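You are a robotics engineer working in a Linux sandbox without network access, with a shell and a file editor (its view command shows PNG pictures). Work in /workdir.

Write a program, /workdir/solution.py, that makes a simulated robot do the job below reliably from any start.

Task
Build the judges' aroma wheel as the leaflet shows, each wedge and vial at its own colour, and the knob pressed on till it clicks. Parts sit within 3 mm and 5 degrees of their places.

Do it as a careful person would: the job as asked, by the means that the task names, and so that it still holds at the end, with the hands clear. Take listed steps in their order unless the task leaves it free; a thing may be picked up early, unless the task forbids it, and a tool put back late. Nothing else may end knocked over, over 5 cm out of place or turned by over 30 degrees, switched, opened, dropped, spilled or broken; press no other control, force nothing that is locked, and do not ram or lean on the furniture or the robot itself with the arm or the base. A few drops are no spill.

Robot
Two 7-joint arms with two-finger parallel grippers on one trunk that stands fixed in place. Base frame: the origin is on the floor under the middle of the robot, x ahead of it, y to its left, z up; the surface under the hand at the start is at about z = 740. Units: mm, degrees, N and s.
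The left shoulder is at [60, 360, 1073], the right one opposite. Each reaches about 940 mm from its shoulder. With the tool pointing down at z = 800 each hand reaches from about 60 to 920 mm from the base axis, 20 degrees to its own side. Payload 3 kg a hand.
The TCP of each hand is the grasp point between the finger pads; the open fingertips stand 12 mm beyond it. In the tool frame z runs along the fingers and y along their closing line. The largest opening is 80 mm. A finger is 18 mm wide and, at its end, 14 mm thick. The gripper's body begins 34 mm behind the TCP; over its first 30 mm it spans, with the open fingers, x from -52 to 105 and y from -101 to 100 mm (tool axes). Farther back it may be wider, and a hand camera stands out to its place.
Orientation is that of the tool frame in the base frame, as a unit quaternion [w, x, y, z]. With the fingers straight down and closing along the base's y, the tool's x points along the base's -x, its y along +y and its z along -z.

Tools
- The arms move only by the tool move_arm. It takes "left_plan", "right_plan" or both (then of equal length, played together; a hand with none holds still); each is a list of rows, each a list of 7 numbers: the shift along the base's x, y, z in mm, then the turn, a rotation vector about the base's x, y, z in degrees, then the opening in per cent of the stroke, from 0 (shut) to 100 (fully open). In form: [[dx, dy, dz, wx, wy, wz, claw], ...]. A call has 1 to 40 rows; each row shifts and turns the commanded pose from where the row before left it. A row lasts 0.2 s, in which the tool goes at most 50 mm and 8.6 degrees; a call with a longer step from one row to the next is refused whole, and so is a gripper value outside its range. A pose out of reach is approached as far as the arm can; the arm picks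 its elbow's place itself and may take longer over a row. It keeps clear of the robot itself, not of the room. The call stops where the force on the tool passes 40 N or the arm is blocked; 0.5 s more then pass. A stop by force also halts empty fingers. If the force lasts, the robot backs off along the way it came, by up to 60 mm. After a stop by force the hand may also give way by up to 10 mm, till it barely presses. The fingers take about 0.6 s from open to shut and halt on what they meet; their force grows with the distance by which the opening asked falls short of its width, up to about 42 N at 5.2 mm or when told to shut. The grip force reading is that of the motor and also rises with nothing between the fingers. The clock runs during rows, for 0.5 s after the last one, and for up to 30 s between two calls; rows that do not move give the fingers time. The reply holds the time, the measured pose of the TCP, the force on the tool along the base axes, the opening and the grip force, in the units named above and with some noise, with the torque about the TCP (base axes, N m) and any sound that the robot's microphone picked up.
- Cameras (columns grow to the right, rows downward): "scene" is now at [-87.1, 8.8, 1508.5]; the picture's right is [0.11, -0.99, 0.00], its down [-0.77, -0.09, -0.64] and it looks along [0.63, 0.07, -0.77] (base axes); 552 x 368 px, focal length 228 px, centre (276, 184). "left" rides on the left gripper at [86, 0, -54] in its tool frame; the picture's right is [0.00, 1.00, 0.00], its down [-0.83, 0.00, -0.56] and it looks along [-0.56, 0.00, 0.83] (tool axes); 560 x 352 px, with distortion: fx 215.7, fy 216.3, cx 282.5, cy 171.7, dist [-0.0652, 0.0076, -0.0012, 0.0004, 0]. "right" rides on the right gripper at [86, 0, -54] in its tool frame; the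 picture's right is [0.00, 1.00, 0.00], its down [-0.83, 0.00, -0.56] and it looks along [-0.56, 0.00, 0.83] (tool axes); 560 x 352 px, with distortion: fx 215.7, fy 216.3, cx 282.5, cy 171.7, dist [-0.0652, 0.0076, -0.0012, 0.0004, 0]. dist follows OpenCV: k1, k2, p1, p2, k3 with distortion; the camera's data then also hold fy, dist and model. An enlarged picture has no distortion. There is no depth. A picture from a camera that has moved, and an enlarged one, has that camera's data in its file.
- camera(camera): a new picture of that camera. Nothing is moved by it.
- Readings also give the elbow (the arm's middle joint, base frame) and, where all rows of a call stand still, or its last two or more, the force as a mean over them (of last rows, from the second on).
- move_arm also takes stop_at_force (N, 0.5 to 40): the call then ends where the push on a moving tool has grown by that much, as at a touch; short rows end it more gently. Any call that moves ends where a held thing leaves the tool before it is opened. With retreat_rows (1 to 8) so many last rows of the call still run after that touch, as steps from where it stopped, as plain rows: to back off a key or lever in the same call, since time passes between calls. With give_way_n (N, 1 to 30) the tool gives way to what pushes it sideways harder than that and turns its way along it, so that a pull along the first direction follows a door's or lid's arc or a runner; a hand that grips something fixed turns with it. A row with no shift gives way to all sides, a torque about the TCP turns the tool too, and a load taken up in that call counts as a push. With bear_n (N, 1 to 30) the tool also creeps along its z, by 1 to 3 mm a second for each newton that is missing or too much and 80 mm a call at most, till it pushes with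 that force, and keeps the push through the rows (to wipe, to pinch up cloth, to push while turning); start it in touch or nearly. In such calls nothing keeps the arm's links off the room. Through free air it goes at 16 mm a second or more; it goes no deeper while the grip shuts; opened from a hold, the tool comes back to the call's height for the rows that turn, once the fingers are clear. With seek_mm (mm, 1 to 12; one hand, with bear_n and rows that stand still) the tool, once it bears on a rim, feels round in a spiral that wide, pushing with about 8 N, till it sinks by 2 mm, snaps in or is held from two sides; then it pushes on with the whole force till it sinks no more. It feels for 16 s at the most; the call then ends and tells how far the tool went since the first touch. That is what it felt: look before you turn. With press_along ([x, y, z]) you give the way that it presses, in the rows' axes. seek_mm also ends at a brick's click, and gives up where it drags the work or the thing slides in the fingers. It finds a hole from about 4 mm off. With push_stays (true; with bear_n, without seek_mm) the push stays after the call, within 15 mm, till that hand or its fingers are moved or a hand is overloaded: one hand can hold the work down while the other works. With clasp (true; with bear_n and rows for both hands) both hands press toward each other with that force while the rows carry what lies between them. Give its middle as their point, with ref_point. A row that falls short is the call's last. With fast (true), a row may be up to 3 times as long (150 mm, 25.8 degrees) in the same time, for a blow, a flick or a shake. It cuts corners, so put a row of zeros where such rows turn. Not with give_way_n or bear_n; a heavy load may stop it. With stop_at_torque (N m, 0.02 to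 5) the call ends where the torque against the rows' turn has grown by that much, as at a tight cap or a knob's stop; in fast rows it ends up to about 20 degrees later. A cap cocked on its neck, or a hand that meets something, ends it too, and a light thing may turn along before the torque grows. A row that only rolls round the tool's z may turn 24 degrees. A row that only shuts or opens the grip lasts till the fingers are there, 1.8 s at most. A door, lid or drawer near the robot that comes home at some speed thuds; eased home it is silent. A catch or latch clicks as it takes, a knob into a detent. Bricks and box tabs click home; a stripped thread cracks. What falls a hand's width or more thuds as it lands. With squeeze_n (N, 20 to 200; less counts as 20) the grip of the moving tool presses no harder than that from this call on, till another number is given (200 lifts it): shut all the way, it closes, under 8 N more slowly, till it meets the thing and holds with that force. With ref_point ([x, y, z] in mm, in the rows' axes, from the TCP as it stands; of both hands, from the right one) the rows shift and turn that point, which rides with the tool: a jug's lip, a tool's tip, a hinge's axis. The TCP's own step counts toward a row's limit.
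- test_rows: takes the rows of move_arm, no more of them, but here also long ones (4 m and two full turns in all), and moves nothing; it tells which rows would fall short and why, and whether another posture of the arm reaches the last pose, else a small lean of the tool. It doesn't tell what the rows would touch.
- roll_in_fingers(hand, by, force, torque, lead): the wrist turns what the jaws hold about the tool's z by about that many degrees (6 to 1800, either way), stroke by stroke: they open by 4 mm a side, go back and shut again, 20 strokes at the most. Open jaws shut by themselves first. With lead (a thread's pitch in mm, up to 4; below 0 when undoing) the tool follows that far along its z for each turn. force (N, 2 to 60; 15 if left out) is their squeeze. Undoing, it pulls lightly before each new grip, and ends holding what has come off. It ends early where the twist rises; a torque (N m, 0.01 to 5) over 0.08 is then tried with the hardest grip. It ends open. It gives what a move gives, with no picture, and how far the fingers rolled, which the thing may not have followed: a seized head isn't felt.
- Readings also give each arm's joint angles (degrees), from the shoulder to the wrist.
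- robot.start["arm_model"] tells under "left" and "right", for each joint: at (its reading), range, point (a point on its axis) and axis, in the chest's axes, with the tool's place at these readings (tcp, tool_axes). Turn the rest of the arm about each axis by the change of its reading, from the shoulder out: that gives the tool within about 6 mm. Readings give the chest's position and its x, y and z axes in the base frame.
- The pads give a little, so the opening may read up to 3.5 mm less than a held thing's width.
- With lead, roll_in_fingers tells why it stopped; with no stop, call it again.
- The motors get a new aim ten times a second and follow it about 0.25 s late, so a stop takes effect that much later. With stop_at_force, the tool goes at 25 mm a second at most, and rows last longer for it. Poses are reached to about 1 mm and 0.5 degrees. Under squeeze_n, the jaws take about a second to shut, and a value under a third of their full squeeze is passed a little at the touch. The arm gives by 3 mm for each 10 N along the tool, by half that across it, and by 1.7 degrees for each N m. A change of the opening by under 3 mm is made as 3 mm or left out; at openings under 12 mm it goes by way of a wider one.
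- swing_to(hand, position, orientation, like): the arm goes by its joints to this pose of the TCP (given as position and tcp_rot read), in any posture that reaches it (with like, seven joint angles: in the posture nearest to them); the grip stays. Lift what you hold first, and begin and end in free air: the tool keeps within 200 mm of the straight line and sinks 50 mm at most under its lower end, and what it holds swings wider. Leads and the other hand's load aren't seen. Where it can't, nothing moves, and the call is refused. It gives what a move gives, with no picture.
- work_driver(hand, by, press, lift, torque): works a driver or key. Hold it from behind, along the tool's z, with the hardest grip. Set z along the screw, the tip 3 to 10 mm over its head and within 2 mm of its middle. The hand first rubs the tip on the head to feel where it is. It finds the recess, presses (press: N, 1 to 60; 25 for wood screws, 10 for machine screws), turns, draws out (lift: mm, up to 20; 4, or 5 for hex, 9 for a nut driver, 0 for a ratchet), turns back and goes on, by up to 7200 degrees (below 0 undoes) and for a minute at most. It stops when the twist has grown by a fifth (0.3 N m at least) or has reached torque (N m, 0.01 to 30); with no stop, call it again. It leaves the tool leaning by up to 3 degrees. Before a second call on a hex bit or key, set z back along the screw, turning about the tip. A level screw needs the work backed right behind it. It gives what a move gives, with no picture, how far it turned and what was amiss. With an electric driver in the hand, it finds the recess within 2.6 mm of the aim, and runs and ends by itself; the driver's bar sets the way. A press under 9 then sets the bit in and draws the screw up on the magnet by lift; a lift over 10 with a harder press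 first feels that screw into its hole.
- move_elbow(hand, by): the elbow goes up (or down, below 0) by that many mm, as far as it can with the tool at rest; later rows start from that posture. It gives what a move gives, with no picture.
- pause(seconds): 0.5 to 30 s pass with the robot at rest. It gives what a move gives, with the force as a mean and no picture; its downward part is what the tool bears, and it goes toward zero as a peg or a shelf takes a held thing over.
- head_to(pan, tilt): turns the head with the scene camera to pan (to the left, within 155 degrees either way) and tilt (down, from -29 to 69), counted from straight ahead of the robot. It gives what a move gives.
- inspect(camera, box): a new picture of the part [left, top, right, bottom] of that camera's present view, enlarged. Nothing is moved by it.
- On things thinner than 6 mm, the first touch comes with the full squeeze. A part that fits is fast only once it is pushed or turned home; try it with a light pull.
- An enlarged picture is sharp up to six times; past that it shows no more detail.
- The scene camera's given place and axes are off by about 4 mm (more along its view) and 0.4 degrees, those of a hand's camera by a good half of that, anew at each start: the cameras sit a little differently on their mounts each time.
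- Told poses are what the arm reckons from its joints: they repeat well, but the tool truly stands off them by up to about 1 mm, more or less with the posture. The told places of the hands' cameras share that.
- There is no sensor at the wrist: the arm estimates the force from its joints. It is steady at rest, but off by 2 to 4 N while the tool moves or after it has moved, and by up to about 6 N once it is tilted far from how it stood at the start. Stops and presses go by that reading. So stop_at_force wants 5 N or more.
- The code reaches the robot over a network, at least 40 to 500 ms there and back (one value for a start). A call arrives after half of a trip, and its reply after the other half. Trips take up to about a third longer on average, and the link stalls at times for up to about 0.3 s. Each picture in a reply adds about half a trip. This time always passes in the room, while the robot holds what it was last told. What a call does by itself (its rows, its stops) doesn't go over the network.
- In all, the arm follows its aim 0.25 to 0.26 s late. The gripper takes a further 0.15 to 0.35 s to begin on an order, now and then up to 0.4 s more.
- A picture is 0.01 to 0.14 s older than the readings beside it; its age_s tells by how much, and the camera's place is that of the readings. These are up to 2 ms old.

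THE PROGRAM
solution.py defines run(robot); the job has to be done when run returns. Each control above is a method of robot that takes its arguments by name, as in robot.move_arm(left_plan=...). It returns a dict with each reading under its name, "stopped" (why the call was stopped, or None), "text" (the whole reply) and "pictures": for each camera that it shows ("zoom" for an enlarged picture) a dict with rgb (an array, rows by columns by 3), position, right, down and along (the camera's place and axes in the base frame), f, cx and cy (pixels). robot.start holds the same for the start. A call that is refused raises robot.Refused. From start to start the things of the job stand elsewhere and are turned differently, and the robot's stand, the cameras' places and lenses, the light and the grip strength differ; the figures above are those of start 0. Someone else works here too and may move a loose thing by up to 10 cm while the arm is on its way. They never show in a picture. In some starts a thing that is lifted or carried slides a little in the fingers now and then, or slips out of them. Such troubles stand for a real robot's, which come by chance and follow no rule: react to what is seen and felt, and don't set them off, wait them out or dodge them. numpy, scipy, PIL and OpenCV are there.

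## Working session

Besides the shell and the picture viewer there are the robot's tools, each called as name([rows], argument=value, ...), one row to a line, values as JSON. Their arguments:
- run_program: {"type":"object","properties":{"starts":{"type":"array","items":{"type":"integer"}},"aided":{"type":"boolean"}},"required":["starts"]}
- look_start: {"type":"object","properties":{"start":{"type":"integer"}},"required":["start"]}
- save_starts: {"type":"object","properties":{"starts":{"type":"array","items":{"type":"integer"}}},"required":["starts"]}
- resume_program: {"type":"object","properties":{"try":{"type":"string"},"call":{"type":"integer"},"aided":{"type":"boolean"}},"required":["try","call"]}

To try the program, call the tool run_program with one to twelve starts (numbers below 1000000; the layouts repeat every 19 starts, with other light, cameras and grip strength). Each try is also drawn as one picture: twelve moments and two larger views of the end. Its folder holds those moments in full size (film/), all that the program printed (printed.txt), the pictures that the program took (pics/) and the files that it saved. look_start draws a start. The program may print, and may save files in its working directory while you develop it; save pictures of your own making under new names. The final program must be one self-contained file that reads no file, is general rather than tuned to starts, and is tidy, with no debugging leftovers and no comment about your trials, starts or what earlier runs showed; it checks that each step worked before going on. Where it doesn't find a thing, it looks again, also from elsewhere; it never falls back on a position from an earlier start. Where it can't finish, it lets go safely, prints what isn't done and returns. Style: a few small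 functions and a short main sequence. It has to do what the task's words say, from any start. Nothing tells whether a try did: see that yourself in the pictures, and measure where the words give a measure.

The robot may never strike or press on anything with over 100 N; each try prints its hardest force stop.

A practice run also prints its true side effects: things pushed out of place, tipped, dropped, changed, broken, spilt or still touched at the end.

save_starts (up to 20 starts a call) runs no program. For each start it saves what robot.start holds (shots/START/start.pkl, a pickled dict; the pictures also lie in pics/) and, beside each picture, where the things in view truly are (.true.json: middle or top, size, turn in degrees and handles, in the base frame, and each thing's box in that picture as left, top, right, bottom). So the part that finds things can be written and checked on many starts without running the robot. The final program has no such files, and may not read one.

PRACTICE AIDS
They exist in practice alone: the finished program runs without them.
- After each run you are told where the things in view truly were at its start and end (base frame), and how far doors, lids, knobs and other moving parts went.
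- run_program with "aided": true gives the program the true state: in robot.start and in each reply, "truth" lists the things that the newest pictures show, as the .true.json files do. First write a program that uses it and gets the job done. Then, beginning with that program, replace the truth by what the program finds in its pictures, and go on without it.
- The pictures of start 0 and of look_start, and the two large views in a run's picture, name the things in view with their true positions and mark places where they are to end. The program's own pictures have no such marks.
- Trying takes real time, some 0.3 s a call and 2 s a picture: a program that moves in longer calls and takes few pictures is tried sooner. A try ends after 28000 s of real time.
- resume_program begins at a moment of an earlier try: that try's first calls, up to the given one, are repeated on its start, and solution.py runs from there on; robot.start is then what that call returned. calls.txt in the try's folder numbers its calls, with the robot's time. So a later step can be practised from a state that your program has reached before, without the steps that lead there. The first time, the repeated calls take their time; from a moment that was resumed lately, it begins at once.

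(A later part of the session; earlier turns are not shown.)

run_program(starts=[58,61,62,63,65,66,67,68,69,70], aided=true)

```text
start 58: the program ran to its end; ended at 634 s after 376 calls; force stops 0; side effects: none; picture: runs/021_start58/film.png
truly, at the start (base frame, mm): purple wedge middle [838.0, 326.0, 754.0], turned 124.0 degrees; purple aroma vial middle [570.0, -407.0, 771.0], turned 129.0 degrees; red wedge middle [795.0, -313.0, 754.0], turned 69.0 degrees; red aroma vial middle [458.0, -131.0, 771.0], turned -20.0 degrees; yellow wedge middle [512.0, 68.0, 754.0], turned 19.0 degrees; yellow aroma vial middle [723.0, -504.0, 771.0], turned 141.0 degrees; green wedge middle [518.0, 303.0, 754.0], turned 4.0 degrees; green aroma vial middle [611.0, -339.0, 771.0], turned 126.0 degrees; brown wedge middle [738.0, 174.0, 754.0], turned 178.0 degrees; brown aroma vial middle [572.0, -229.0, 771.0], turned -144.0 degrees; brass hub middle [438.0, -290.0, 750.0], turned -165.0 degrees; centre knob middle [812.0, -467.0, 754.0], turned -74.0 degrees; aroma wheel base middle [710.0, -50.0, 769.0], turned -90.0 degrees; vial rack middle [645.0, -340.0, 751.0], turned -90.0 degrees
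truly, at the end (base frame, mm): purple wedge middle [654.0, -50.0, 768.0], turned -90.0 degrees; purple aroma vial middle [570.0, -407.0, 771.0], turned 129.0 degrees; red wedge middle [692.0, -104.0, 768.0], turned -18.0 degrees; red aroma vial middle [690.0, -110.0, 794.0], turned 0.0 degrees; yellow wedge middle [755.0, -84.0, 768.0], turned 54.0 degrees; yellow aroma vial middle [761.0, -88.0, 794.0], turned -40.0 degrees; green wedge middle [756.0, -17.0, 768.0], turned 126.0 degrees; green aroma vial middle [762.0, -13.0, 794.0], turned 80.0 degrees; brown wedge middle [693.0, 3.0, 768.0], turned -162.0 degrees; brown aroma vial middle [690.0, 10.0, 794.0], turned -108.0 degrees; brass hub middle [710.0, -51.0, 773.0], turned -117.0 degrees; centre knob middle [710.0, -50.0, 813.0], turned 37.0 degrees
Stopped: the purple vial would not go into its place. Not done: purple vial.

start 61: the program ran to its end; ended at 603 s after 309 calls; force stops 0; side effects: none; picture: runs/021_start61/film.png
truly, at the start (base frame, mm): purple wedge middle [843.0, 217.0, 754.0], turned -74.0 degrees; purple aroma vial middle [481.0, -509.0, 771.0], turned 155.0 degrees; red wedge middle [698.0, -428.0, 754.0], turned 124.0 degrees; red aroma vial middle [387.0, -322.0, 771.0], turned -176.0 degrees; yellow wedge middle [542.0, 71.0, 754.0], turned -172.0 degrees; yellow aroma vial middle [555.0, -657.0, 771.0], turned 131.0 degrees; green wedge middle [678.0, 220.0, 754.0], turned 153.0 degrees; green aroma vial middle [478.0, -423.0, 771.0], turned -149.0 degrees; brown wedge middle [708.0, 66.0, 754.0], turned 21.0 degrees; brown aroma vial middle [471.0, -320.0, 771.0], turned 156.0 degrees; brass hub middle [368.0, -184.0, 750.0], turned -118.0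 degrees; centre knob middle [698.0, -637.0, 754.0], turned -146.0 degrees; vial rack middle [545.0, -440.0, 751.0], turned -90.0 degrees; aroma wheel base middle [610.0, -150.0, 769.0], turned -90.0 degrees; leaflet middle [892.0, -230.0, 873.0], turned -91.0 degrees
truly, at the end (base frame, mm): purple wedge middle [553.0, -149.0, 768.0], turned -90.0 degrees; purple aroma vial middle [481.0, -509.0, 771.0], turned 155.0 degrees; red wedge middle [593.0, -204.0, 768.0], turned -18.0 degrees; red aroma vial middle [387.0, -322.0, 771.0], turned -176.0 degrees; yellow wedge middle [657.0, -183.0, 768.0], turned 54.0 degrees; yellow aroma vial middle [555.0, -657.0, 771.0], turned 131.0 degrees; green wedge middle [656.0, -117.0, 768.0], turned 126.0 degrees; green aroma vial middle [478.0, -423.0, 771.0], turned -149.0 degrees; brown wedge middle [593.0, -96.0, 768.0], turned -162.0 degrees; brown aroma vial middle [471.0, -320.0, 771.0], turned 156.0 degrees; brass hub middle [610.0, -149.0, 773.0], turned -42.0 degrees; centre knob middle [610.0, -150.0, 813.0], turned 31.0 degrees; vial rack middle [545.0, -440.0, 751.0], turned -90.0 degrees
Stopped: the brown vial would not go into its place. Not done: brown vial, green vial, yellow vial, red vial, purple vial.

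start 62: the program ran to its end; ended at 533 s after 274 calls; force stops 0; side effects: none; picture: runs/021_start62/film.png
truly, at the start (base frame, mm): purple wedge middle [682.0, 301.0, 754.0], turned -110.0 degrees; purple aroma vial middle [545.0, -492.0, 776.0], turned -90.0 degrees; red wedge middle [675.0, -378.0, 754.0], turned -105.0 degrees; red aroma vial middle [418.0, -186.0, 771.0], turned -118.0 degrees; yellow wedge middle [450.0, 35.0, 754.0], turned -178.0 degrees; yellow aroma vial middle [629.0, -518.0, 771.0], turned 131.0 degrees; green wedge middle [396.0, 185.0, 754.0], turned -17.0 degrees; green aroma vial middle [413.0, -339.0, 771.0], turned 116.0 degrees; brown wedge middle [612.0, 134.0, 754.0], turned 157.0 degrees; brown aroma vial middle [467.0, -412.0, 771.0], turned 140.0 degrees; brass hub middle [392.0, -561.0, 750.0], turned 19.0 degrees; centre knob middle [705.0, -606.0, 754.0], turned 143.0 degrees; aroma wheel base middle [610.0, -150.0, 769.0], turned -90.0 degrees; leaflet middle [861.0, -256.0, 873.0], turned -88.0 degrees; vial rack middle [545.0, -440.0, 751.0], turned -90.0 degrees
truly, at the end (base frame, mm): purple wedge middle [554.0, -150.0, 768.0], turned -90.0 degrees; purple aroma vial middle [545.0, -492.0, 776.0], turned -90.0 degrees; red wedge middle [593.0, -203.0, 768.0], turned -18.0 degrees; red aroma vial middle [418.0, -186.0, 771.0], turned -118.0 degrees; yellow wedge middle [655.0, -183.0, 768.0], turned 54.0 degrees; yellow aroma vial middle [629.0, -518.0, 771.0], turned 131.0 degrees; green wedge middle [656.0, -116.0, 768.0], turned 126.0 degrees; green aroma vial middle [413.0, -339.0, 771.0], turned 116.0 degrees; brown wedge middle [593.0, -96.0, 768.0], turned -162.0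 degrees; brown aroma vial middle [467.0, -412.0, 771.0], turned 140.0 degrees; brass hub middle [611.0, -150.0, 773.0], turned 86.0 degrees; centre knob middle [610.0, -150.0, 813.0], turned -85.0 degrees; vial rack middle [545.0, -440.0, 751.0], turned -90.0 degrees
Stopped: the brown vial would not go into its place. Not done: brown vial, green vial, yellow vial, red vial, purple vial.

start 63: the program ran to its end; ended at 698 s after 394 calls; force stops 0; side effects: none; picture: runs/021_start63/film.png
truly, at the start (base frame, mm): purple wedge middle [840.0, 359.0, 754.0], turned 163.0 degrees; purple aroma vial middle [780.0, -480.0, 771.0], turned -8.0 degrees; red wedge middle [852.0, -343.0, 754.0], turned 83.0 degrees; red aroma vial middle [750.0, -317.0, 771.0], turned -57.0 degrees; yellow wedge middle [672.0, 171.0, 754.0], turned -179.0 degrees; yellow aroma vial middle [769.0, -436.0, 771.0], turned 167.0 degrees; green wedge middle [647.0, 306.0, 754.0], turned -64.0 degrees; green aroma vial middle [744.0, -366.0, 771.0], turned 46.0 degrees; brown wedge middle [858.0, 138.0, 754.0], turned -33.0 degrees; brown aroma vial middle [583.0, -355.0, 771.0], turned -155.0 degrees; brass hub middle [865.0, -468.0, 750.0], turned 54.0 degrees; centre knob middle [794.0, -569.0, 754.0], turned -128.0 degrees; aroma wheel base middle [760.0, -100.0, 769.0], turned -90.0 degrees; vial rack middle [695.0, -390.0, 751.0], turned -90.0 degrees
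truly, at the end (base frame, mm): purple wedge middle [704.0, -100.0, 768.0], turned -90.0 degrees; purple aroma vial middle [780.0, -480.0, 771.0], turned -8.0 degrees; red wedge middle [742.0, -153.0, 768.0], turned -18.0 degrees; red aroma vial middle [750.0, -317.0, 771.0], turned -57.0 degrees; yellow wedge middle [806.0, -133.0, 768.0], turned 55.0 degrees; yellow aroma vial middle [812.0, -137.0, 794.0], turned 110.0 degrees; green wedge middle [806.0, -67.0, 768.0], turned 126.0 degrees; green aroma vial middle [812.0, -63.0, 794.0], turned 3.0 degrees; brown wedge middle [742.0, -46.0, 768.0], turned -161.0 degrees; brown aroma vial middle [740.0, -40.0, 794.0], turned -113.0 degrees; brass hub middle [760.0, -100.0, 773.0], turned -13.0 degrees; centre knob middle [760.0, -100.0, 813.0], turned -103.0 degrees
Stopped: the red vial would not go into its place. Not done: red vial, purple vial.

start 65: the program ran to its end; ended at 578 s after 282 calls; force stops 0; side effects: none; picture: runs/021_start65/film.png
truly, at the start (base frame, mm): purple wedge middle [752.0, 251.0, 754.0], turned -93.0 degrees; purple aroma vial middle [437.0, -414.0, 771.0], turned -107.0 degrees; red wedge middle [696.0, -371.0, 754.0], turned -5.0 degrees; red aroma vial middle [466.0, -126.0, 771.0], turned -63.0 degrees; yellow wedge middle [593.0, 130.0, 754.0], turned -16.0 degrees; yellow aroma vial middle [597.0, -439.0, 771.0], turned 131.0 degrees; green wedge middle [578.0, 297.0, 754.0], turned 90.0 degrees; green aroma vial middle [385.0, -377.0, 771.0], turned 117.0 degrees; brown wedge middle [728.0, 102.0, 754.0], turned 89.0 degrees; brown aroma vial middle [361.0, -231.0, 771.0], turned 2.0 degrees; brass hub middle [754.0, -508.0, 750.0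], turned 21.0 degrees; centre knob middle [594.0, -585.0, 754.0], turned 160.0 degrees; vial rack middle [561.0, -376.0, 751.0], turned -90.0 degrees; aroma wheel base middle [610.0, -100.0, 769.0], turned -90.0 degrees
truly, at the end (base frame, mm): purple wedge middle [554.0, -101.0, 768.0], turned -90.0 degrees; purple aroma vial middle [437.0, -414.0, 771.0], turned -107.0 degrees; red wedge middle [593.0, -155.0, 768.0], turned -18.0 degrees; red aroma vial middle [466.0, -126.0, 771.0], turned -63.0 degrees; yellow wedge middle [655.0, -133.0, 768.0], turned 54.0 degrees; yellow aroma vial middle [597.0, -439.0, 771.0], turned 131.0 degrees; green wedge middle [657.0, -67.0, 768.0], turned 126.0 degrees; green aroma vial middle [385.0, -377.0, 771.0], turned 117.0 degrees; brown wedge middle [593.0, -47.0, 768.0], turned -162.0 degrees; brown aroma vial middle [591.0, -39.0, 794.0], turned 23.0 degrees; brass hub middle [610.0, -101.0, 773.0], turned 84.0 degrees; centre knob middle [610.0, -100.0, 813.0], turned -115.0 degrees; vial rack middle [561.0, -376.0, 751.0], turned -90.0 degrees
Stopped: the green vial would not go into its place. Not done: green vial, yellow vial, red vial, purple vial.

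start 66: the program ran to its end; ended at 595 s after 295 calls; force stops 0; side effects: none; picture: runs/021_start66/film.png
truly, at the start (base frame, mm): purple wedge middle [646.0, 470.0, 754.0], turned 33.0 degrees; purple aroma vial middle [639.0, -308.0, 771.0], turned 21.0 degrees; red wedge middle [714.0, -199.0, 754.0], turned -92.0 degrees; red aroma vial middle [507.0, -112.0, 771.0], turned -152.0 degrees; yellow wedge middle [428.0, 231.0, 754.0], turned 9.0 degrees; yellow aroma vial middle [585.0, -276.0, 771.0], turned 52.0 degrees; green wedge middle [416.0, 417.0, 754.0], turned -8.0 degrees; green aroma vial middle [590.0, -172.0, 771.0], turned 153.0 degrees; brown wedge middle [668.0, 297.0, 754.0], turned -120.0 degrees; brown aroma vial middle [379.0, -96.0, 771.0], turned -49.0 degrees; brass hub middle [446.0, -319.0, 750.0], turned 175.0 degrees; centre knob middle [810.0, -310.0, 754.0], turned 151.0 degrees; vial rack middle [545.0, -240.0, 751.0], turned -90.0 degrees; aroma wheel base middle [610.0, 50.0, 769.0], turned -90.0 degrees; leaflet middle [936.0, 18.0, 873.0], turned -81.0 degrees
truly, at the end (base frame, mm): purple wedge middle [553.0, 50.0, 768.0], turned -89.0 degrees; purple aroma vial middle [639.0, -308.0, 771.0], turned 21.0 degrees; red wedge middle [593.0, -3.0, 768.0], turned -18.0 degrees; red aroma vial middle [507.0, -112.0, 771.0], turned -152.0 degrees; yellow wedge middle [656.0, 17.0, 768.0], turned 54.0 degrees; yellow aroma vial middle [585.0, -276.0, 771.0], turned 52.0 degrees; green wedge middle [657.0, 84.0, 768.0], turned 126.0 degrees; green aroma vial middle [590.0, -172.0, 771.0], turned 153.0 degrees; brown wedge middle [593.0, 104.0, 768.0], turned -161.0 degrees; brown aroma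 vial middle [590.0, 112.0, 794.0], turned -10.0 degrees; brass hub middle [609.0, 50.0, 773.0], turned -125.0 degrees; centre knob middle [610.0, 50.0, 813.0], turned -94.0 degrees
Stopped: the green vial would not go into its place. Not done: green vial, yellow vial, red vial, purple vial.

start 67: the program ran to its end; ended at 502 s after 232 calls; force stops 0; side effects: none; picture: runs/021_start67/film.png
truly, at the start (base frame, mm): purple wedge middle [768.0, 296.0, 754.0], turned 78.0 degrees; purple aroma vial middle [491.0, -466.0, 771.0], turned 152.0 degrees; red wedge middle [742.0, -327.0, 754.0], turned -126.0 degrees; red aroma vial middle [426.0, -273.0, 771.0], turned -57.0 degrees; yellow wedge middle [581.0, 133.0, 754.0], turned -134.0 degrees; yellow aroma vial middle [463.0, -545.0, 771.0], turned 148.0 degrees; green wedge middle [619.0, 353.0, 754.0], turned 162.0 degrees; green aroma vial middle [400.0, -350.0, 771.0], turned 138.0 degrees; brown wedge middle [780.0, 100.0, 754.0], turned 178.0 degrees; brown aroma vial middle [641.0, -322.0, 771.0], turned 53.0 degrees; brass hub middle [723.0, -474.0, 750.0], turned -56.0 degrees; centre knob middle [735.0, -568.0, 754.0], turned -167.0 degrees; vial rack middle [595.0, -390.0, 751.0], turned -90.0 degrees; aroma wheel base middle [660.0, -100.0, 769.0], turned -90.0 degrees
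truly, at the end (base frame, mm): purple wedge middle [604.0, -101.0, 768.0], turned -90.0 degrees; purple aroma vial middle [491.0, -466.0, 771.0], turned 152.0 degrees; red wedge middle [643.0, -153.0, 768.0], turned -18.0 degrees; red aroma vial middle [426.0, -273.0, 771.0], turned -57.0 degrees; yellow wedge middle [705.0, -133.0, 768.0], turned 54.0 degrees; yellow aroma vial middle [463.0, -545.0, 771.0], turned 148.0 degrees; green wedge middle [706.0, -67.0, 768.0], turned 125.0 degrees; green aroma vial middle [400.0, -350.0, 771.0], turned 138.0 degrees; brown wedge middle [643.0, -47.0, 768.0], turned -162.0 degrees; brown aroma vial middle [641.0, -322.0, 771.0], turned 53.0 degrees; brass hub middle [660.0, -100.0, 773.0], turned 4.0 degrees; centre knob middle [632.0, -390.0, 765.0], turned -47.0 degrees; vial rack middle [595.0, -390.0, 751.0], turned -90.0 degrees
Stopped: the knob would not go into its place. Not done: knob, brown vial, green vial, yellow vial, red vial, purple vial.

start 68: the program ran to its end; ended at 828 s after 457 calls; force stops 0; side effects: none; picture: runs/021_start68/film.png
truly, at the start (base frame, mm): purple wedge middle [817.0, 388.0, 754.0], turned -10.0 degrees; purple aroma vial middle [774.0, -349.0, 771.0], turned 36.0 degrees; red wedge middle [776.0, -249.0, 754.0], turned -92.0 degrees; red aroma vial middle [479.0, -215.0, 771.0], turned -115.0 degrees; yellow wedge middle [582.0, 193.0, 754.0], turned 1.0 degrees; yellow aroma vial middle [675.0, -543.0, 771.0], turned -44.0 degrees; green wedge middle [545.0, 350.0, 754.0], turned 33.0 degrees; green aroma vial middle [426.0, -241.0, 771.0], turned 135.0 degrees; brown wedge middle [727.0, 251.0, 754.0], turned -86.0 degrees; brown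 aroma vial middle [527.0, -218.0, 771.0], turned 41.0 degrees; brass hub middle [806.0, -518.0, 750.0], turned 70.0 degrees; centre knob middle [800.0, -438.0, 754.0], turned -161.0 degrees; aroma wheel base middle [660.0, -50.0, 769.0], turned -90.0 degrees; vial rack middle [595.0, -340.0, 751.0], turned -90.0 degrees
truly, at the end (base frame, mm): purple wedge middle [602.0, -49.0, 768.0], turned -90.0 degrees; purple aroma vial middle [774.0, -349.0, 771.0], turned 36.0 degrees; red wedge middle [642.0, -103.0, 768.0], turned -18.0 degrees; red aroma vial middle [640.0, -110.0, 794.0], turned -173.0 degrees; yellow wedge middle [705.0, -83.0, 768.0], turned 54.0 degrees; yellow aroma vial middle [712.0, -86.0, 794.0], turned -36.0 degrees; green wedge middle [705.0, -17.0, 768.0], turned 126.0 degrees; green aroma vial middle [712.0, -12.0, 794.0], turned 111.0 degrees; brown wedge middle [643.0, 4.0, 768.0], turned -162.0 degrees; brown aroma vial middle [641.0, 10.0, 794.0], turned 99.0 degrees; brass hub middle [660.0, -50.0, 773.0], turned 170.0 degrees; centre knob middle [660.0, -50.0, 813.0], turned -126.0 degrees
Stopped: the purple vial would not go into its place. Not done: purple vial.

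start 69: the program ran to its end; ended at 532 s after 267 calls; force stops 0; side effects: none; picture: runs/021_start69/film.png
truly, at the start (base frame, mm): purple wedge middle [725.0, 311.0, 754.0], turned 85.0 degrees; purple aroma vial middle [595.0, -392.0, 776.0], turned -90.0 degrees; red wedge middle [727.0, -264.0, 754.0], turned 39.0 degrees; red aroma vial middle [454.0, -145.0, 771.0], turned -84.0 degrees; yellow wedge middle [596.0, 194.0, 754.0], turned -116.0 degrees; yellow aroma vial middle [663.0, -560.0, 771.0], turned 64.0 degrees; green wedge middle [579.0, 387.0, 754.0], turned -6.0 degrees; green aroma vial middle [595.0, -340.0, 776.0], turned -90.0 degrees; brown wedge middle [766.0, 160.0, 754.0], turned -65.0 degrees; brown aroma vial middle [517.0, -298.0, 771.0], turned 88.0 degrees; brass hub middle [406.0, -339.0, 750.0], turned 112.0 degrees; centre knob middle [687.0, -418.0, 754.0], turned -13.0 degrees; vial rack middle [595.0, -340.0, 751.0], turned -90.0 degrees; aroma wheel base middle [660.0, -50.0, 769.0], turned -90.0 degrees
truly, at the end (base frame, mm): purple wedge middle [604.0, -50.0, 768.0], turned -90.0 degrees; purple aroma vial middle [595.0, -392.0, 776.0], turned -90.0 degrees; red wedge middle [642.0, -104.0, 768.0], turned -18.0 degrees; red aroma vial middle [454.0, -145.0, 771.0], turned -84.0 degrees; yellow wedge middle [706.0, -83.0, 768.0], turned 53.0 degrees; yellow aroma vial middle [663.0, -560.0, 771.0], turned 64.0 degrees; green wedge middle [706.0, -17.0, 768.0], turned 126.0 degrees; green aroma vial middle [595.0, -340.0, 776.0], turned -90.0 degrees; brown wedge middle [643.0, 4.0, 768.0], turned -161.0 degrees; brown aroma vial middle [517.0, -298.0, 771.0], turned 88.0 degrees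; brass hub middle [660.0, -51.0, 773.0], turned 162.0 degrees; centre knob middle [660.0, -50.0, 813.0], turned 76.0 degrees
Stopped: the brown vial would not go into its place. Not done: brown vial, green vial, yellow vial, red vial, purple vial.

start 70: the program ran to its end; ended at 608 s after 306 calls; force stops 0; side effects: none; picture: runs/021_start70/film.png
truly, at the start (base frame, mm): purple wedge middle [788.0, 430.0, 754.0], turned -51.0 degrees; purple aroma vial middle [467.0, -298.0, 771.0], turned -96.0 degrees; red wedge middle [808.0, -178.0, 754.0], turned 178.0 degrees; red aroma vial middle [656.0, -110.0, 771.0], turned -82.0 degrees; yellow wedge middle [605.0, 285.0, 754.0], turned -115.0 degrees; yellow aroma vial middle [736.0, -281.0, 771.0], turned 17.0 degrees; green wedge middle [507.0, 495.0, 754.0], turned 56.0 degrees; green aroma vial middle [661.0, -247.0, 771.0], turned -135.0 degrees; brown wedge middle [790.0, 283.0, 754.0], turned 172.0 degrees; brown aroma vial middle [656.0, -189.0, 771.0], turned 33.0 degrees; brass hub middle [789.0, -400.0, 750.0], turned 147.0 degrees; centre knob middle [617.0, -430.0, 754.0], turned 84.0 degrees; vial rack middle [595.0, -240.0, 751.0], turned -90.0 degrees; aroma wheel base middle [660.0, 50.0, 769.0], turned -90.0 degrees
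truly, at the end (base frame, mm): purple wedge middle [604.0, 49.0, 768.0], turned -90.0 degrees; purple aroma vial middle [467.0, -298.0, 771.0], turned -96.0 degrees; red wedge middle [642.0, -4.0, 768.0], turned -19.0 degrees; red aroma vial middle [656.0, -110.0, 771.0], turned -82.0 degrees; yellow wedge middle [705.0, 16.0, 768.0], turned 54.0 degrees; yellow aroma vial middle [736.0, -281.0, 771.0], turned 17.0 degrees; green wedge middle [707.0, 83.0, 768.0], turned 125.0 degrees; green aroma vial middle [661.0, -247.0, 771.0], turned -135.0 degrees; brown wedge middle [643.0, 103.0, 768.0], turned -162.0 degrees; brown aroma vial middle [656.0, -189.0, 771.0], turned 33.0 degrees; brass hub middle [660.0, 50.0, 773.0], turned -125.0 degrees; centre knob middle [660.0, 50.0, 813.0], turned -126.0 degrees
Stopped: the brown vial would not go into its place. Not done: brown vial, green vial, yellow vial, red vial, purple vial.
```

```bash
cd /workdir && ls && ls runs | tail -30 && wc -l src/*.py && cat ev.sh
```

```text
build.py
data
dev.py
devlib.py
ev.sh
fitlib.py
meas.py
meas2.py
meas3.py
mont.py
pics
runs
shots
solution.py
src
start0
sub.py
t1.py
t10.py
t11.py
t12.py
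t13.py
t14.py
t15.py
t16.py
t17.py
t18.py
t19.py
t2.py
t20.py
t21.py
t22.py
t23.py
t24.py
t25.py
t26.py
t27.py
t28.py
t29.py
t3.py
t30.py
t31.py
t32.py
t33.py
t4.py
t5.py
t6.py
t7.py
t8.py
t9.py
tab.py
view.py
019_start45
019_start46
019_start47
019_start48
019_start49
019_start50
019_start51
019_start52
019_start53
019_start54
020_start55
020_start56
020_start57
020_start58
020_start59
020_start60
020_start61
020_start62
020_start63
020_start64
021_start58
021_start61
021_start62
021_start63
021_start65
021_start66
021_start67
021_start68
021_start69
021_start70
  162 src/a_geo.py
  156 src/b_vision.py
   98 src/c_find.py
  128 src/d_arm.py
  113 src/e_plan.py
  361 src/f_job.py
   87 src/z_debug.py
 1105 total
#!/bin/bash
for d in runs/$1_start${2:-*}; do echo "== $d $(tail -1 $d/log.txt | cut -c1-20) $(head -c 150 $d/printed.txt)"; grep -av "MOVED leaflet" $d/log.txt | grep -a "MOVED\|SLID\|LOST\|SEEK\|MISSED\|HUNT\|REACH\|ROOM\|heard: [^s]\|short\|left the\|blocked\|RETRY\|SABOT\|PUSH" | cut -c1-${W:-210} | head -${N:-14}; done
```

```bash
cd /workdir && cat src/a_geo.py src/b_vision.py
```

```text
import collections
import contextlib
import functools
import itertools

import cv2
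import numpy as np
from scipy.ndimage import gaussian_filter1d, map_coordinates, maximum_filter
from scipy.spatial import ConvexHull
from scipy.spatial.transform import Rotation

TABLE = 740.0
COLOURS = ("purple", "red", "yellow", "green", "brown")    # anticlockwise round the base
FLOOR, PLATE, SOCKET_AT = 14.0, 10.0, 63.0                 # pocket floor, wedge plate, socket radius


# ---------------------------------------------------------------- geometry

def frame(at=(0, 0, 0), yaw=0.0, pitch=0.0, roll=0.0):
    T = np.eye(4)
    T[:3, :3] = Rotation.from_euler("ZYX", [yaw, pitch, roll], degrees=True).as_matrix()
    T[:3, 3] = at
    return T


def moved(T, by):
    return frame(by) @ T


def raised(T, by):
    return moved(T, (0, 0, by))


def carry(T, points):
    return np.asarray(points, float) @ T[:3, :3].T + T[:3, 3]


def heading(v):
    return np.degrees(np.arctan2(v[1], v[0]))


def wrap(angle):
    return (angle + 180) % 360 - 180


def arc(radius, z, at=(0, 0), span=(0, 360), n=37):
    a = np.radians(np.linspace(*span, n))
    return np.c_[at[0] + radius * np.cos(a), at[1] + radius * np.sin(a), np.full(n, z)]


def lathe(*profile):
    return np.vstack([arc(radius, z)[:-1] for z, radius in profile])


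def block(xs, ys, zs):
    return np.array(list(itertools.product(xs, ys, zs)), float)


def samples(a, b, step):
    n = int(np.ceil(np.linalg.norm(b - a) / step))
    return a + np.outer((np.arange(n) + 0.5) / n, b - a)


class Shape:
    """A union of convex solids with painted lines.

    The first `tinted` solids carry its colour, the first `drawn` show their edges, and its `skin` is clear.
    """

    def __init__(self, solids, lines=(), tinted=None, drawn=None, step=3.0, skin=0.3):
        hulls = [ConvexHull(s) for s in solids]
        self.solids, self.tinted, self.skin = solids, solids[:tinted], skin
        self.planes = [np.unique(h.equations.round(5), axis=0) for h in hulls]
        sides = [(a, b, np.zeros(3), np.zeros(3)) for line in lines for a, b in zip(line, line[1:])]
        for h in hulls[:drawn]:
            for i, k in itertools.product(range(len(h.simplices)), range(3)):
                n, m = h.equations[i, :3], h.equations[h.neighbors[i, k], :3]
                if i < h.neighbors[i, k] and n @ m < 0.9999:
                    sides.append((*h.points[np.delete(h.simplices[i], k)], n, m))
        self.edges = np.array([(p, (b - a) / np.linalg.norm(b - a), n, m)
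                               for a, b, n, m in sides for p in samples(a, b, step)])
        self.points = np.vstack([*solids, self.edges[:, 0]])
        inside = [np.vstack([s.mean(0) + k * (s[::1 + len(s) // 30] - s.mean(0)) for k in (0.5, 0.8)]) for s in solids]
        self.bulk, self.core = np.vstack(inside), np.vstack(inside[:tinted])
        self.middle = np.mean([np.vstack(self.tinted).min(0), np.vstack(self.tinted).max(0)], 0)
        self.radius, self.length = np.linalg.norm(self.points - self.middle, axis=1).max(), self.points[:, 2].max()

    def entry(self, T, starts, ways, inset=0.0):
        """How far along each ray (in lengths of its way) the shape begins; inf for a miss."""
        starts, ways = carry(np.linalg.inv(T), starts), ways @ T[:3, :3]
        first = np.full(len(ways), np.inf)
        for planes in self.planes:
            rate = ways @ planes[:, :3].T + 1e-9
            t = -(starts @ planes[:, :3].T + planes[:, 3] + inset) / rate
            near, far = np.where(rate < 0, t, 0).max(1), np.where(rate > 0, t, np.inf).min(1)
            first = np.where(near < far, np.minimum(first, near), first)
        return first

    def outline(self, T, eye, others=()):
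        """Points and directions of the edges that can be seen from the eye."""
        p, way, n, m = self.edges.transpose(1, 0, 2)
        sight = carry(np.linalg.inv(T), eye) - p
        front, back = (n * sight).sum(1) >= 0, (m * sight).sum(1) >= 0
        keep = (front != back) | (front & ((n * m).sum(1) < 0.6))
        p, way = carry(T, p[keep]), way[keep] @ T[:3, :3].T
        for shape, where in [(self, T), *others]:
            keep = shape.entry(where, eye, p - eye, shape.skin) > 1
            p, way = p[keep], way[keep]
        return p, way


def wedge_shape():
    rim = np.vstack([arc(99.2, 0, (-SOCKET_AT, 0), (-34.7, 34.7), 13), [[-50.4, 6.4, 0], [-50.4, -6.4, 0]]])
    return Shape([np.vstack([rim, rim + [0, 0, PLATE]]), lathe((PLATE, 17), (29, 17))], [arc(13.5, 29)])


def base_shape(wedges=()):
    """The base, with the sockets of the wedges that sit on it at these poses."""
    lines = [arc(4.5, 59, n=13), *(carry(T, arc(radius, 29, n=25)) for T in wedges for radius in (13.5, 17))]
    for a in range(0, 360, 72):
        lines.append(arc(16, FLOOR, arc(64, 0, span=(a, a), n=1)[0], n=25))
        inner, outer = (arc(r, 20.5, span=(a - 30, a + 30), n=21) for r in (103.7, 112.5))
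        lines += [np.vstack([outer[:1], inner, outer[-1:]]), outer]
    return Shape([lathe((0, 113), (FLOOR, 113)), lathe((FLOOR, 6), (58, 6))], lines, drawn=0, step=5)


@functools.cache
def hand_shape(opening, whole=True):
    """The gripper in the tool frame; the whole of it includes the camera and the wrist."""
    g = opening / 2
    boxes = [((-9, 9), (s * g, s * (g + wide)), zs) for s in (1, -1) for wide, zs in ((14, (-8, 12)), (24, (-34, -8)))]
    boxes += [((-20, 20), (-101, 101), (-34, -50)), ((-28, 28), (-101, 101), (-55, -110)),
              ((-53, -28), (-18, 18), (-44, -84)), ((80, 110), (-22, 22), (-58, -85))]
    solids = [block(*(np.linspace(a, b, 2 + int(abs(b - a) / 19)) for a, b in box)) for box in boxes]
    return Shape(solids + [lathe((-110, 50), (-150, 90), (-260, 90))] if whole else solids[:5], step=100)


PAD = np.array([(6.5, 13, 11.4), (6.5, 0, 11.4), (2.2, 0, 12.2), (-2.3, 0, 12.2), (-7, 0, 11.3), (-9, 0, 5.9),
                (-8.7, 0, -5.3), (-8.7, 9, -5.3)])
OPEN_PADS = Shape([block((-20, 20), (-101, 101), (-34, -50))],
                  [(PAD + [0, 40, 0]) * [1, s, 1] for s in (1, -1)], drawn=0, step=0.7)
SHEET = np.array([[0, -209, 1], [0, 209, 1], [152, 209, 263], [152, -209, 263], [0, -209, 1]], float)
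SHAPES = {
    "base": base_shape(),
    "wedge": wedge_shape(),
    "hub": Shape([lathe((0, 27), (4.6, 27)), lathe((4.6, 14), (20, 14))], [arc(7.2, 20, n=19)]),
    "knob": Shape([lathe((0, 13.3), (5, 13.5), (20, 8.5)), lathe((10, 10.5), (38, 7.8)),
                   lathe((32, 7.5), (43, 15), (55.5, 15), (59, 12.5), (60, 10))], [arc(6.5, 0, n=19)], step=2),
    "vial": Shape([lathe((45.8, 10.8), (62, 10.8)), lathe((0.9, 10.8), (45.8, 11)), lathe((2, 9.25), (37.5, 9.25))],
                  tinted=1, step=2, skin=2.2),
    "rack": Shape([block((-130, 130), (-22, 22), (0, 22))],
                  [arc(12, 22, (x, 0), n=13) for x in range(-104, 105, 52)], step=6),
    "leaflet": Shape([np.vstack([SHEET, SHEET * [1.3, 1, 0]])], [SHEET], drawn=0, step=10),
}


def kind(name):
    return name.split()[-1]


def shape_of(name):
    return SHAPES[kind(name)]


# ---------------------------------------------------------------- vision

HUES = {"purple": (-81, 18), "red": (-3, 9), "yellow": (50, 9), "green": (133, 22), "brown": (19, 5),
        "hub": (48, 14), "knob": (36, 7), "rack": (28, 5)}


class View:
    """An undistorted picture with its camera."""

    def __init__(self, picture, pose=None, blind=()):
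        self.pose = frame(picture["position"]) if pose is None else pose
        if pose is None:
            self.pose[:3, :3] = Rotation.from_matrix(np.c_[picture["right"], picture["down"], picture["along"]]).as_matrix()
        self.axes, self.eye = self.pose[:3, :3].T, self.pose[:3, 3]
        self.f, self.centre = picture["f"], np.array([picture["cx"], picture["cy"]]) - 0.5
        self.rgb = np.array(picture["rgb"], np.float32)
        self.blind = list(blind)    # shapes that hide part of the picture

    def project(self, points):
        p = (np.atleast_2d(points) - self.eye) @ self.axes.T
        return self.centre + self.f * p[..., :2] / np.maximum(p[..., 2:], 1)

    def lift(self, pixel, z):
        """The point at height z that the pixel shows."""
        way = np.r_[(np.asarray(pixel) - self.centre) / self.f, 1] @ self.axes
        return self.eye + way * (z - self.eye[2]) / min(way[2], -1e-3)

    def scale(self, point):
        return self.f / max((point - self.eye) @ self.axes[2], 1)

    def shows(self, points, margin=2):
        uv = self.project(points)
        return ((uv > margin) & (uv < np.array(self.rgb.shape[1::-1]) - 1 - margin)).all(1)

    def read(self, image, points, *layer):
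        u, v = self.project(points).round().astype(int).transpose(-1, *range(points.ndim - 1))
        return image[(*layer, v.clip(0, len(self.rgb) - 1), u.clip(0, self.rgb.shape[1] - 1))]

    def white(self):
        """The colour of the table."""
        light = self.rgb.sum(2)
        grey = (np.ptp(self.rgb, axis=2) < 0.12 * light) | (light == light.max())
        return np.median(self.rgb[grey & (light >= np.percentile(light[grey], 70))], axis=0).astype(np.float32)

    @functools.lru_cache(8)
    def tint(self, name):
        """How well each pixel has the thing's colour."""
        hsv = cv2.cvtColor(cv2.GaussianBlur(self.rgb, (0, 0), 0.8) / self.white, cv2.COLOR_RGB2HSV)
        hue, width = HUES[name.split()[0]]
        return np.clip(2 - abs(wrap(hsv[..., 0] - hue)) / width, 0, 1) * np.clip(hsv[..., 1] * 10 - 0.8, 0, 1)

    @functools.lru_cache(6)
    def edge_maps(self, blur):
        """Edge strength, from 0 to 1, for eight directions of the normal."""
        smooth = cv2.GaussianBlur(self.rgb, (0, 0), blur)
        gy, gx = np.gradient(smooth * blur, axis=(0, 1))
        angles = np.arange(8, dtype=np.float32) * np.pi / 8
        slopes = np.stack([np.linalg.norm(gx * np.cos(a) + gy * np.sin(a), axis=2) for a in angles])
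        maps = np.maximum(slopes - np.roll(slopes, 4, axis=0), 0) / (slopes.max(0) + 6)
        maps[:, [0, -1]] = maps[:, :, [0, -1]] = 0.2
        return maps


def in_sight(view, shape, T, others):
    """The share of the shape's outline that the picture shows."""
    seen = shape.outline(T, view.eye, [*others, *view.blind])[0]
    return view.shows(seen).sum() / len(shape.outline(T, view.eye)[0])


def nearest_edges(view, points, ways, window):
    """For each model point: its pixel, the normal there, the shift to the picture's edge, its strength."""
    uv = view.project(points)
    normal = (view.project(points + 0.1 * ways) - uv)[:, ::-1] * [1, -1]
    normal /= np.linalg.norm(normal, axis=1, keepdims=True) + 1e-9
    steps = np.arange(-np.ceil(2 * window) - 3, np.ceil(2 * window) + 3.1, 0.5)
    at = (uv[:, None] + steps[:, None] * normal[:, None]).transpose(2, 0, 1)[::-1]
    colours = np.stack([map_coordinates(view.rgb[..., k], at, order=1, mode="nearest") for k in range(3)], -1)
    slope = np.linalg.norm(gaussian_filter1d(colours, 1.6, axis=1, order=1), axis=2) * 2
    peaks = np.where(slope >= maximum_filter(slope, (1, 3)), slope, 0)
    k = (np.sqrt(peaks) * np.exp(-0.5 * (steps / window) ** 2))[:, 1:-1].argmax(1) + 1
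    a, b, c = (slope[np.arange(len(k)), k + i] for i in (-1, 0, 1))
    return uv, normal, steps[k] + 0.25 * (a - c) / np.minimum(a - 2 * b + c, -1e-6), b


def twisted(T, twist, pivot):
    """T shifted (mm) and turned (degrees) by the twist, which is given in the pivot's frame."""
    step = frame(twist[:3])
    step[:3, :3] = Rotation.from_rotvec(twist[3:], degrees=True).as_matrix()
    return pivot @ step @ np.linalg.inv(pivot) @ T


def refine(view, shape, T, spread, others=(), reach=4.0, pivot=None):
    """Fit the shape's edges to the picture. Returns the pose and the share of edges that were found."""
    pivot = frame(carry(T, shape.middle)) if pivot is None else pivot
    scale, twist = view.scale(carry(T, shape.middle)), np.zeros(6)
    fine = max(0.8, 0.35 * scale)
    for window in np.geomspace(max(reach * scale, fine), fine, 6):
        now = twisted(T, twist, pivot)
        points, ways = shape.outline(now, view.eye, [*others, *view.blind])
        inside = view.shows(points)
        if inside.sum() < 12:
            return T, 0.0
        points, ways = points[inside], ways[inside]
        uv, normal, shift, strength = nearest_edges(view, points, ways, window)
        J = np.stack([((view.project(carry(twisted(np.eye(4), d, pivot), points)) - uv) * normal).sum(1)
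                      for d in 0.01 * np.eye(6)], 1) / 0.01
        step = np.zeros(6)
        for soft in (1.5, 1, 0.6, 0.5):
            weight = np.minimum(strength / 8, 1) / (1 + ((shift - J @ step) / (soft * window)) ** 2) ** 2
            weight *= 60 / len(shift) / fine ** 2
            prior = 1 / np.square(spread)
            step = np.linalg.solve(J.T @ (J * weight[:, None]) + np.diag(prior), J.T @ (weight * shift) - prior * twist)
        twist += step
    found = (abs(shift - J @ step) < 1.3 * fine) * np.clip(strength / 3 - 0.6, 0, 1)
    return twisted(T, twist, pivot), found.mean()


def slide(view, name, T, reach, others=(), count=150, shape=None):
    """Try level shifts of the pose within reach. Returns the best score and pose."""
    shape, middle = shape or shape_of(name), carry(T, shape_of(name).middle)
    points, ways = shape.outline(T, view.eye, [*others, *view.blind])
    if len(points) < 12:
        return 0.0, T
    points, ways = points[::1 + len(points) // count], ways[::1 + len(points) // count]
    grid = np.linspace(-reach, reach, 2 * min(int(reach / 1.5), 10) + 1)
    shifts, score = block(grid, grid, (0,))[:, None], 1
    if name.split()[0] in HUES:
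        out = points[::2] + 5 * (points[::2] - middle) / np.linalg.norm(points[::2] - middle, axis=1)[:, None]
        for other, where in [(shape, T), *(o for o in others if o[0] is SHAPES["rack"] and kind(name) == "vial")]:
            out = out[np.isinf(other.entry(where, view.eye, out - view.eye))]
        core = carry(T, shape.core[::1 + 2 * len(shape.core) // count])
        inner, outer = (view.read(view.tint(name), p + shifts).sum(1) / max(len(p), 1) for p in (core, out))
        best = np.argsort(0.5 * outer - inner)[:120]
        shifts, score = shifts[best], np.maximum(inner - 0.5 * outer, 0)[best]
    bins = np.round(heading((view.project(points + 0.1 * ways) - view.project(points)).T) / 22.5 + 4).astype(int) % 8
    blur = 0.7 * np.ptp(grid[:2]) * view.scale(middle)
    score = score * view.read(view.edge_maps(1 if blur < 1.5 else 2 if blur < 3 else 4), points + shifts, bins).mean(1)
    return score.max(), moved(T, shifts[score.argmax(), 0])


def blobs(view, name, z, others, piled):
    """Points at height z where the picture shows the thing's colour in a patch of its size, best first."""
    tint, weight = view.tint(name), np.ones(view.rgb.shape[:2], np.float32)
    for shape, T in others:
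        for solid in shape.solids:
            hull = cv2.convexHull(view.project(carry(T, solid)).clip(-4000, 4000).astype(np.int32))
            cv2.fillConvexPoly(weight, hull, 0 if shape is SHAPES["leaflet"] else 1 if piled else 0 if shape is SHAPES["base"] else 0.45)
    tint = tint * weight
    size = 0.3 * np.ptp(np.vstack(shape_of(name).tinted), axis=0)[:2].prod() ** 0.5
    size *= view.scale(view.lift(np.array(view.rgb.shape[1::-1]) / 2, z))
    heat = cv2.GaussianBlur(tint, (0, 0), size) - 0.5 * cv2.GaussianBlur(tint, (0, 0), 3 * size)
    v, u = np.nonzero((heat > 0.1) & (heat == maximum_filter(heat, int(3 * size) + 1)))
    return [view.lift((u[k], v[k]), z) for k in np.argsort(-heat[v, u])]
```

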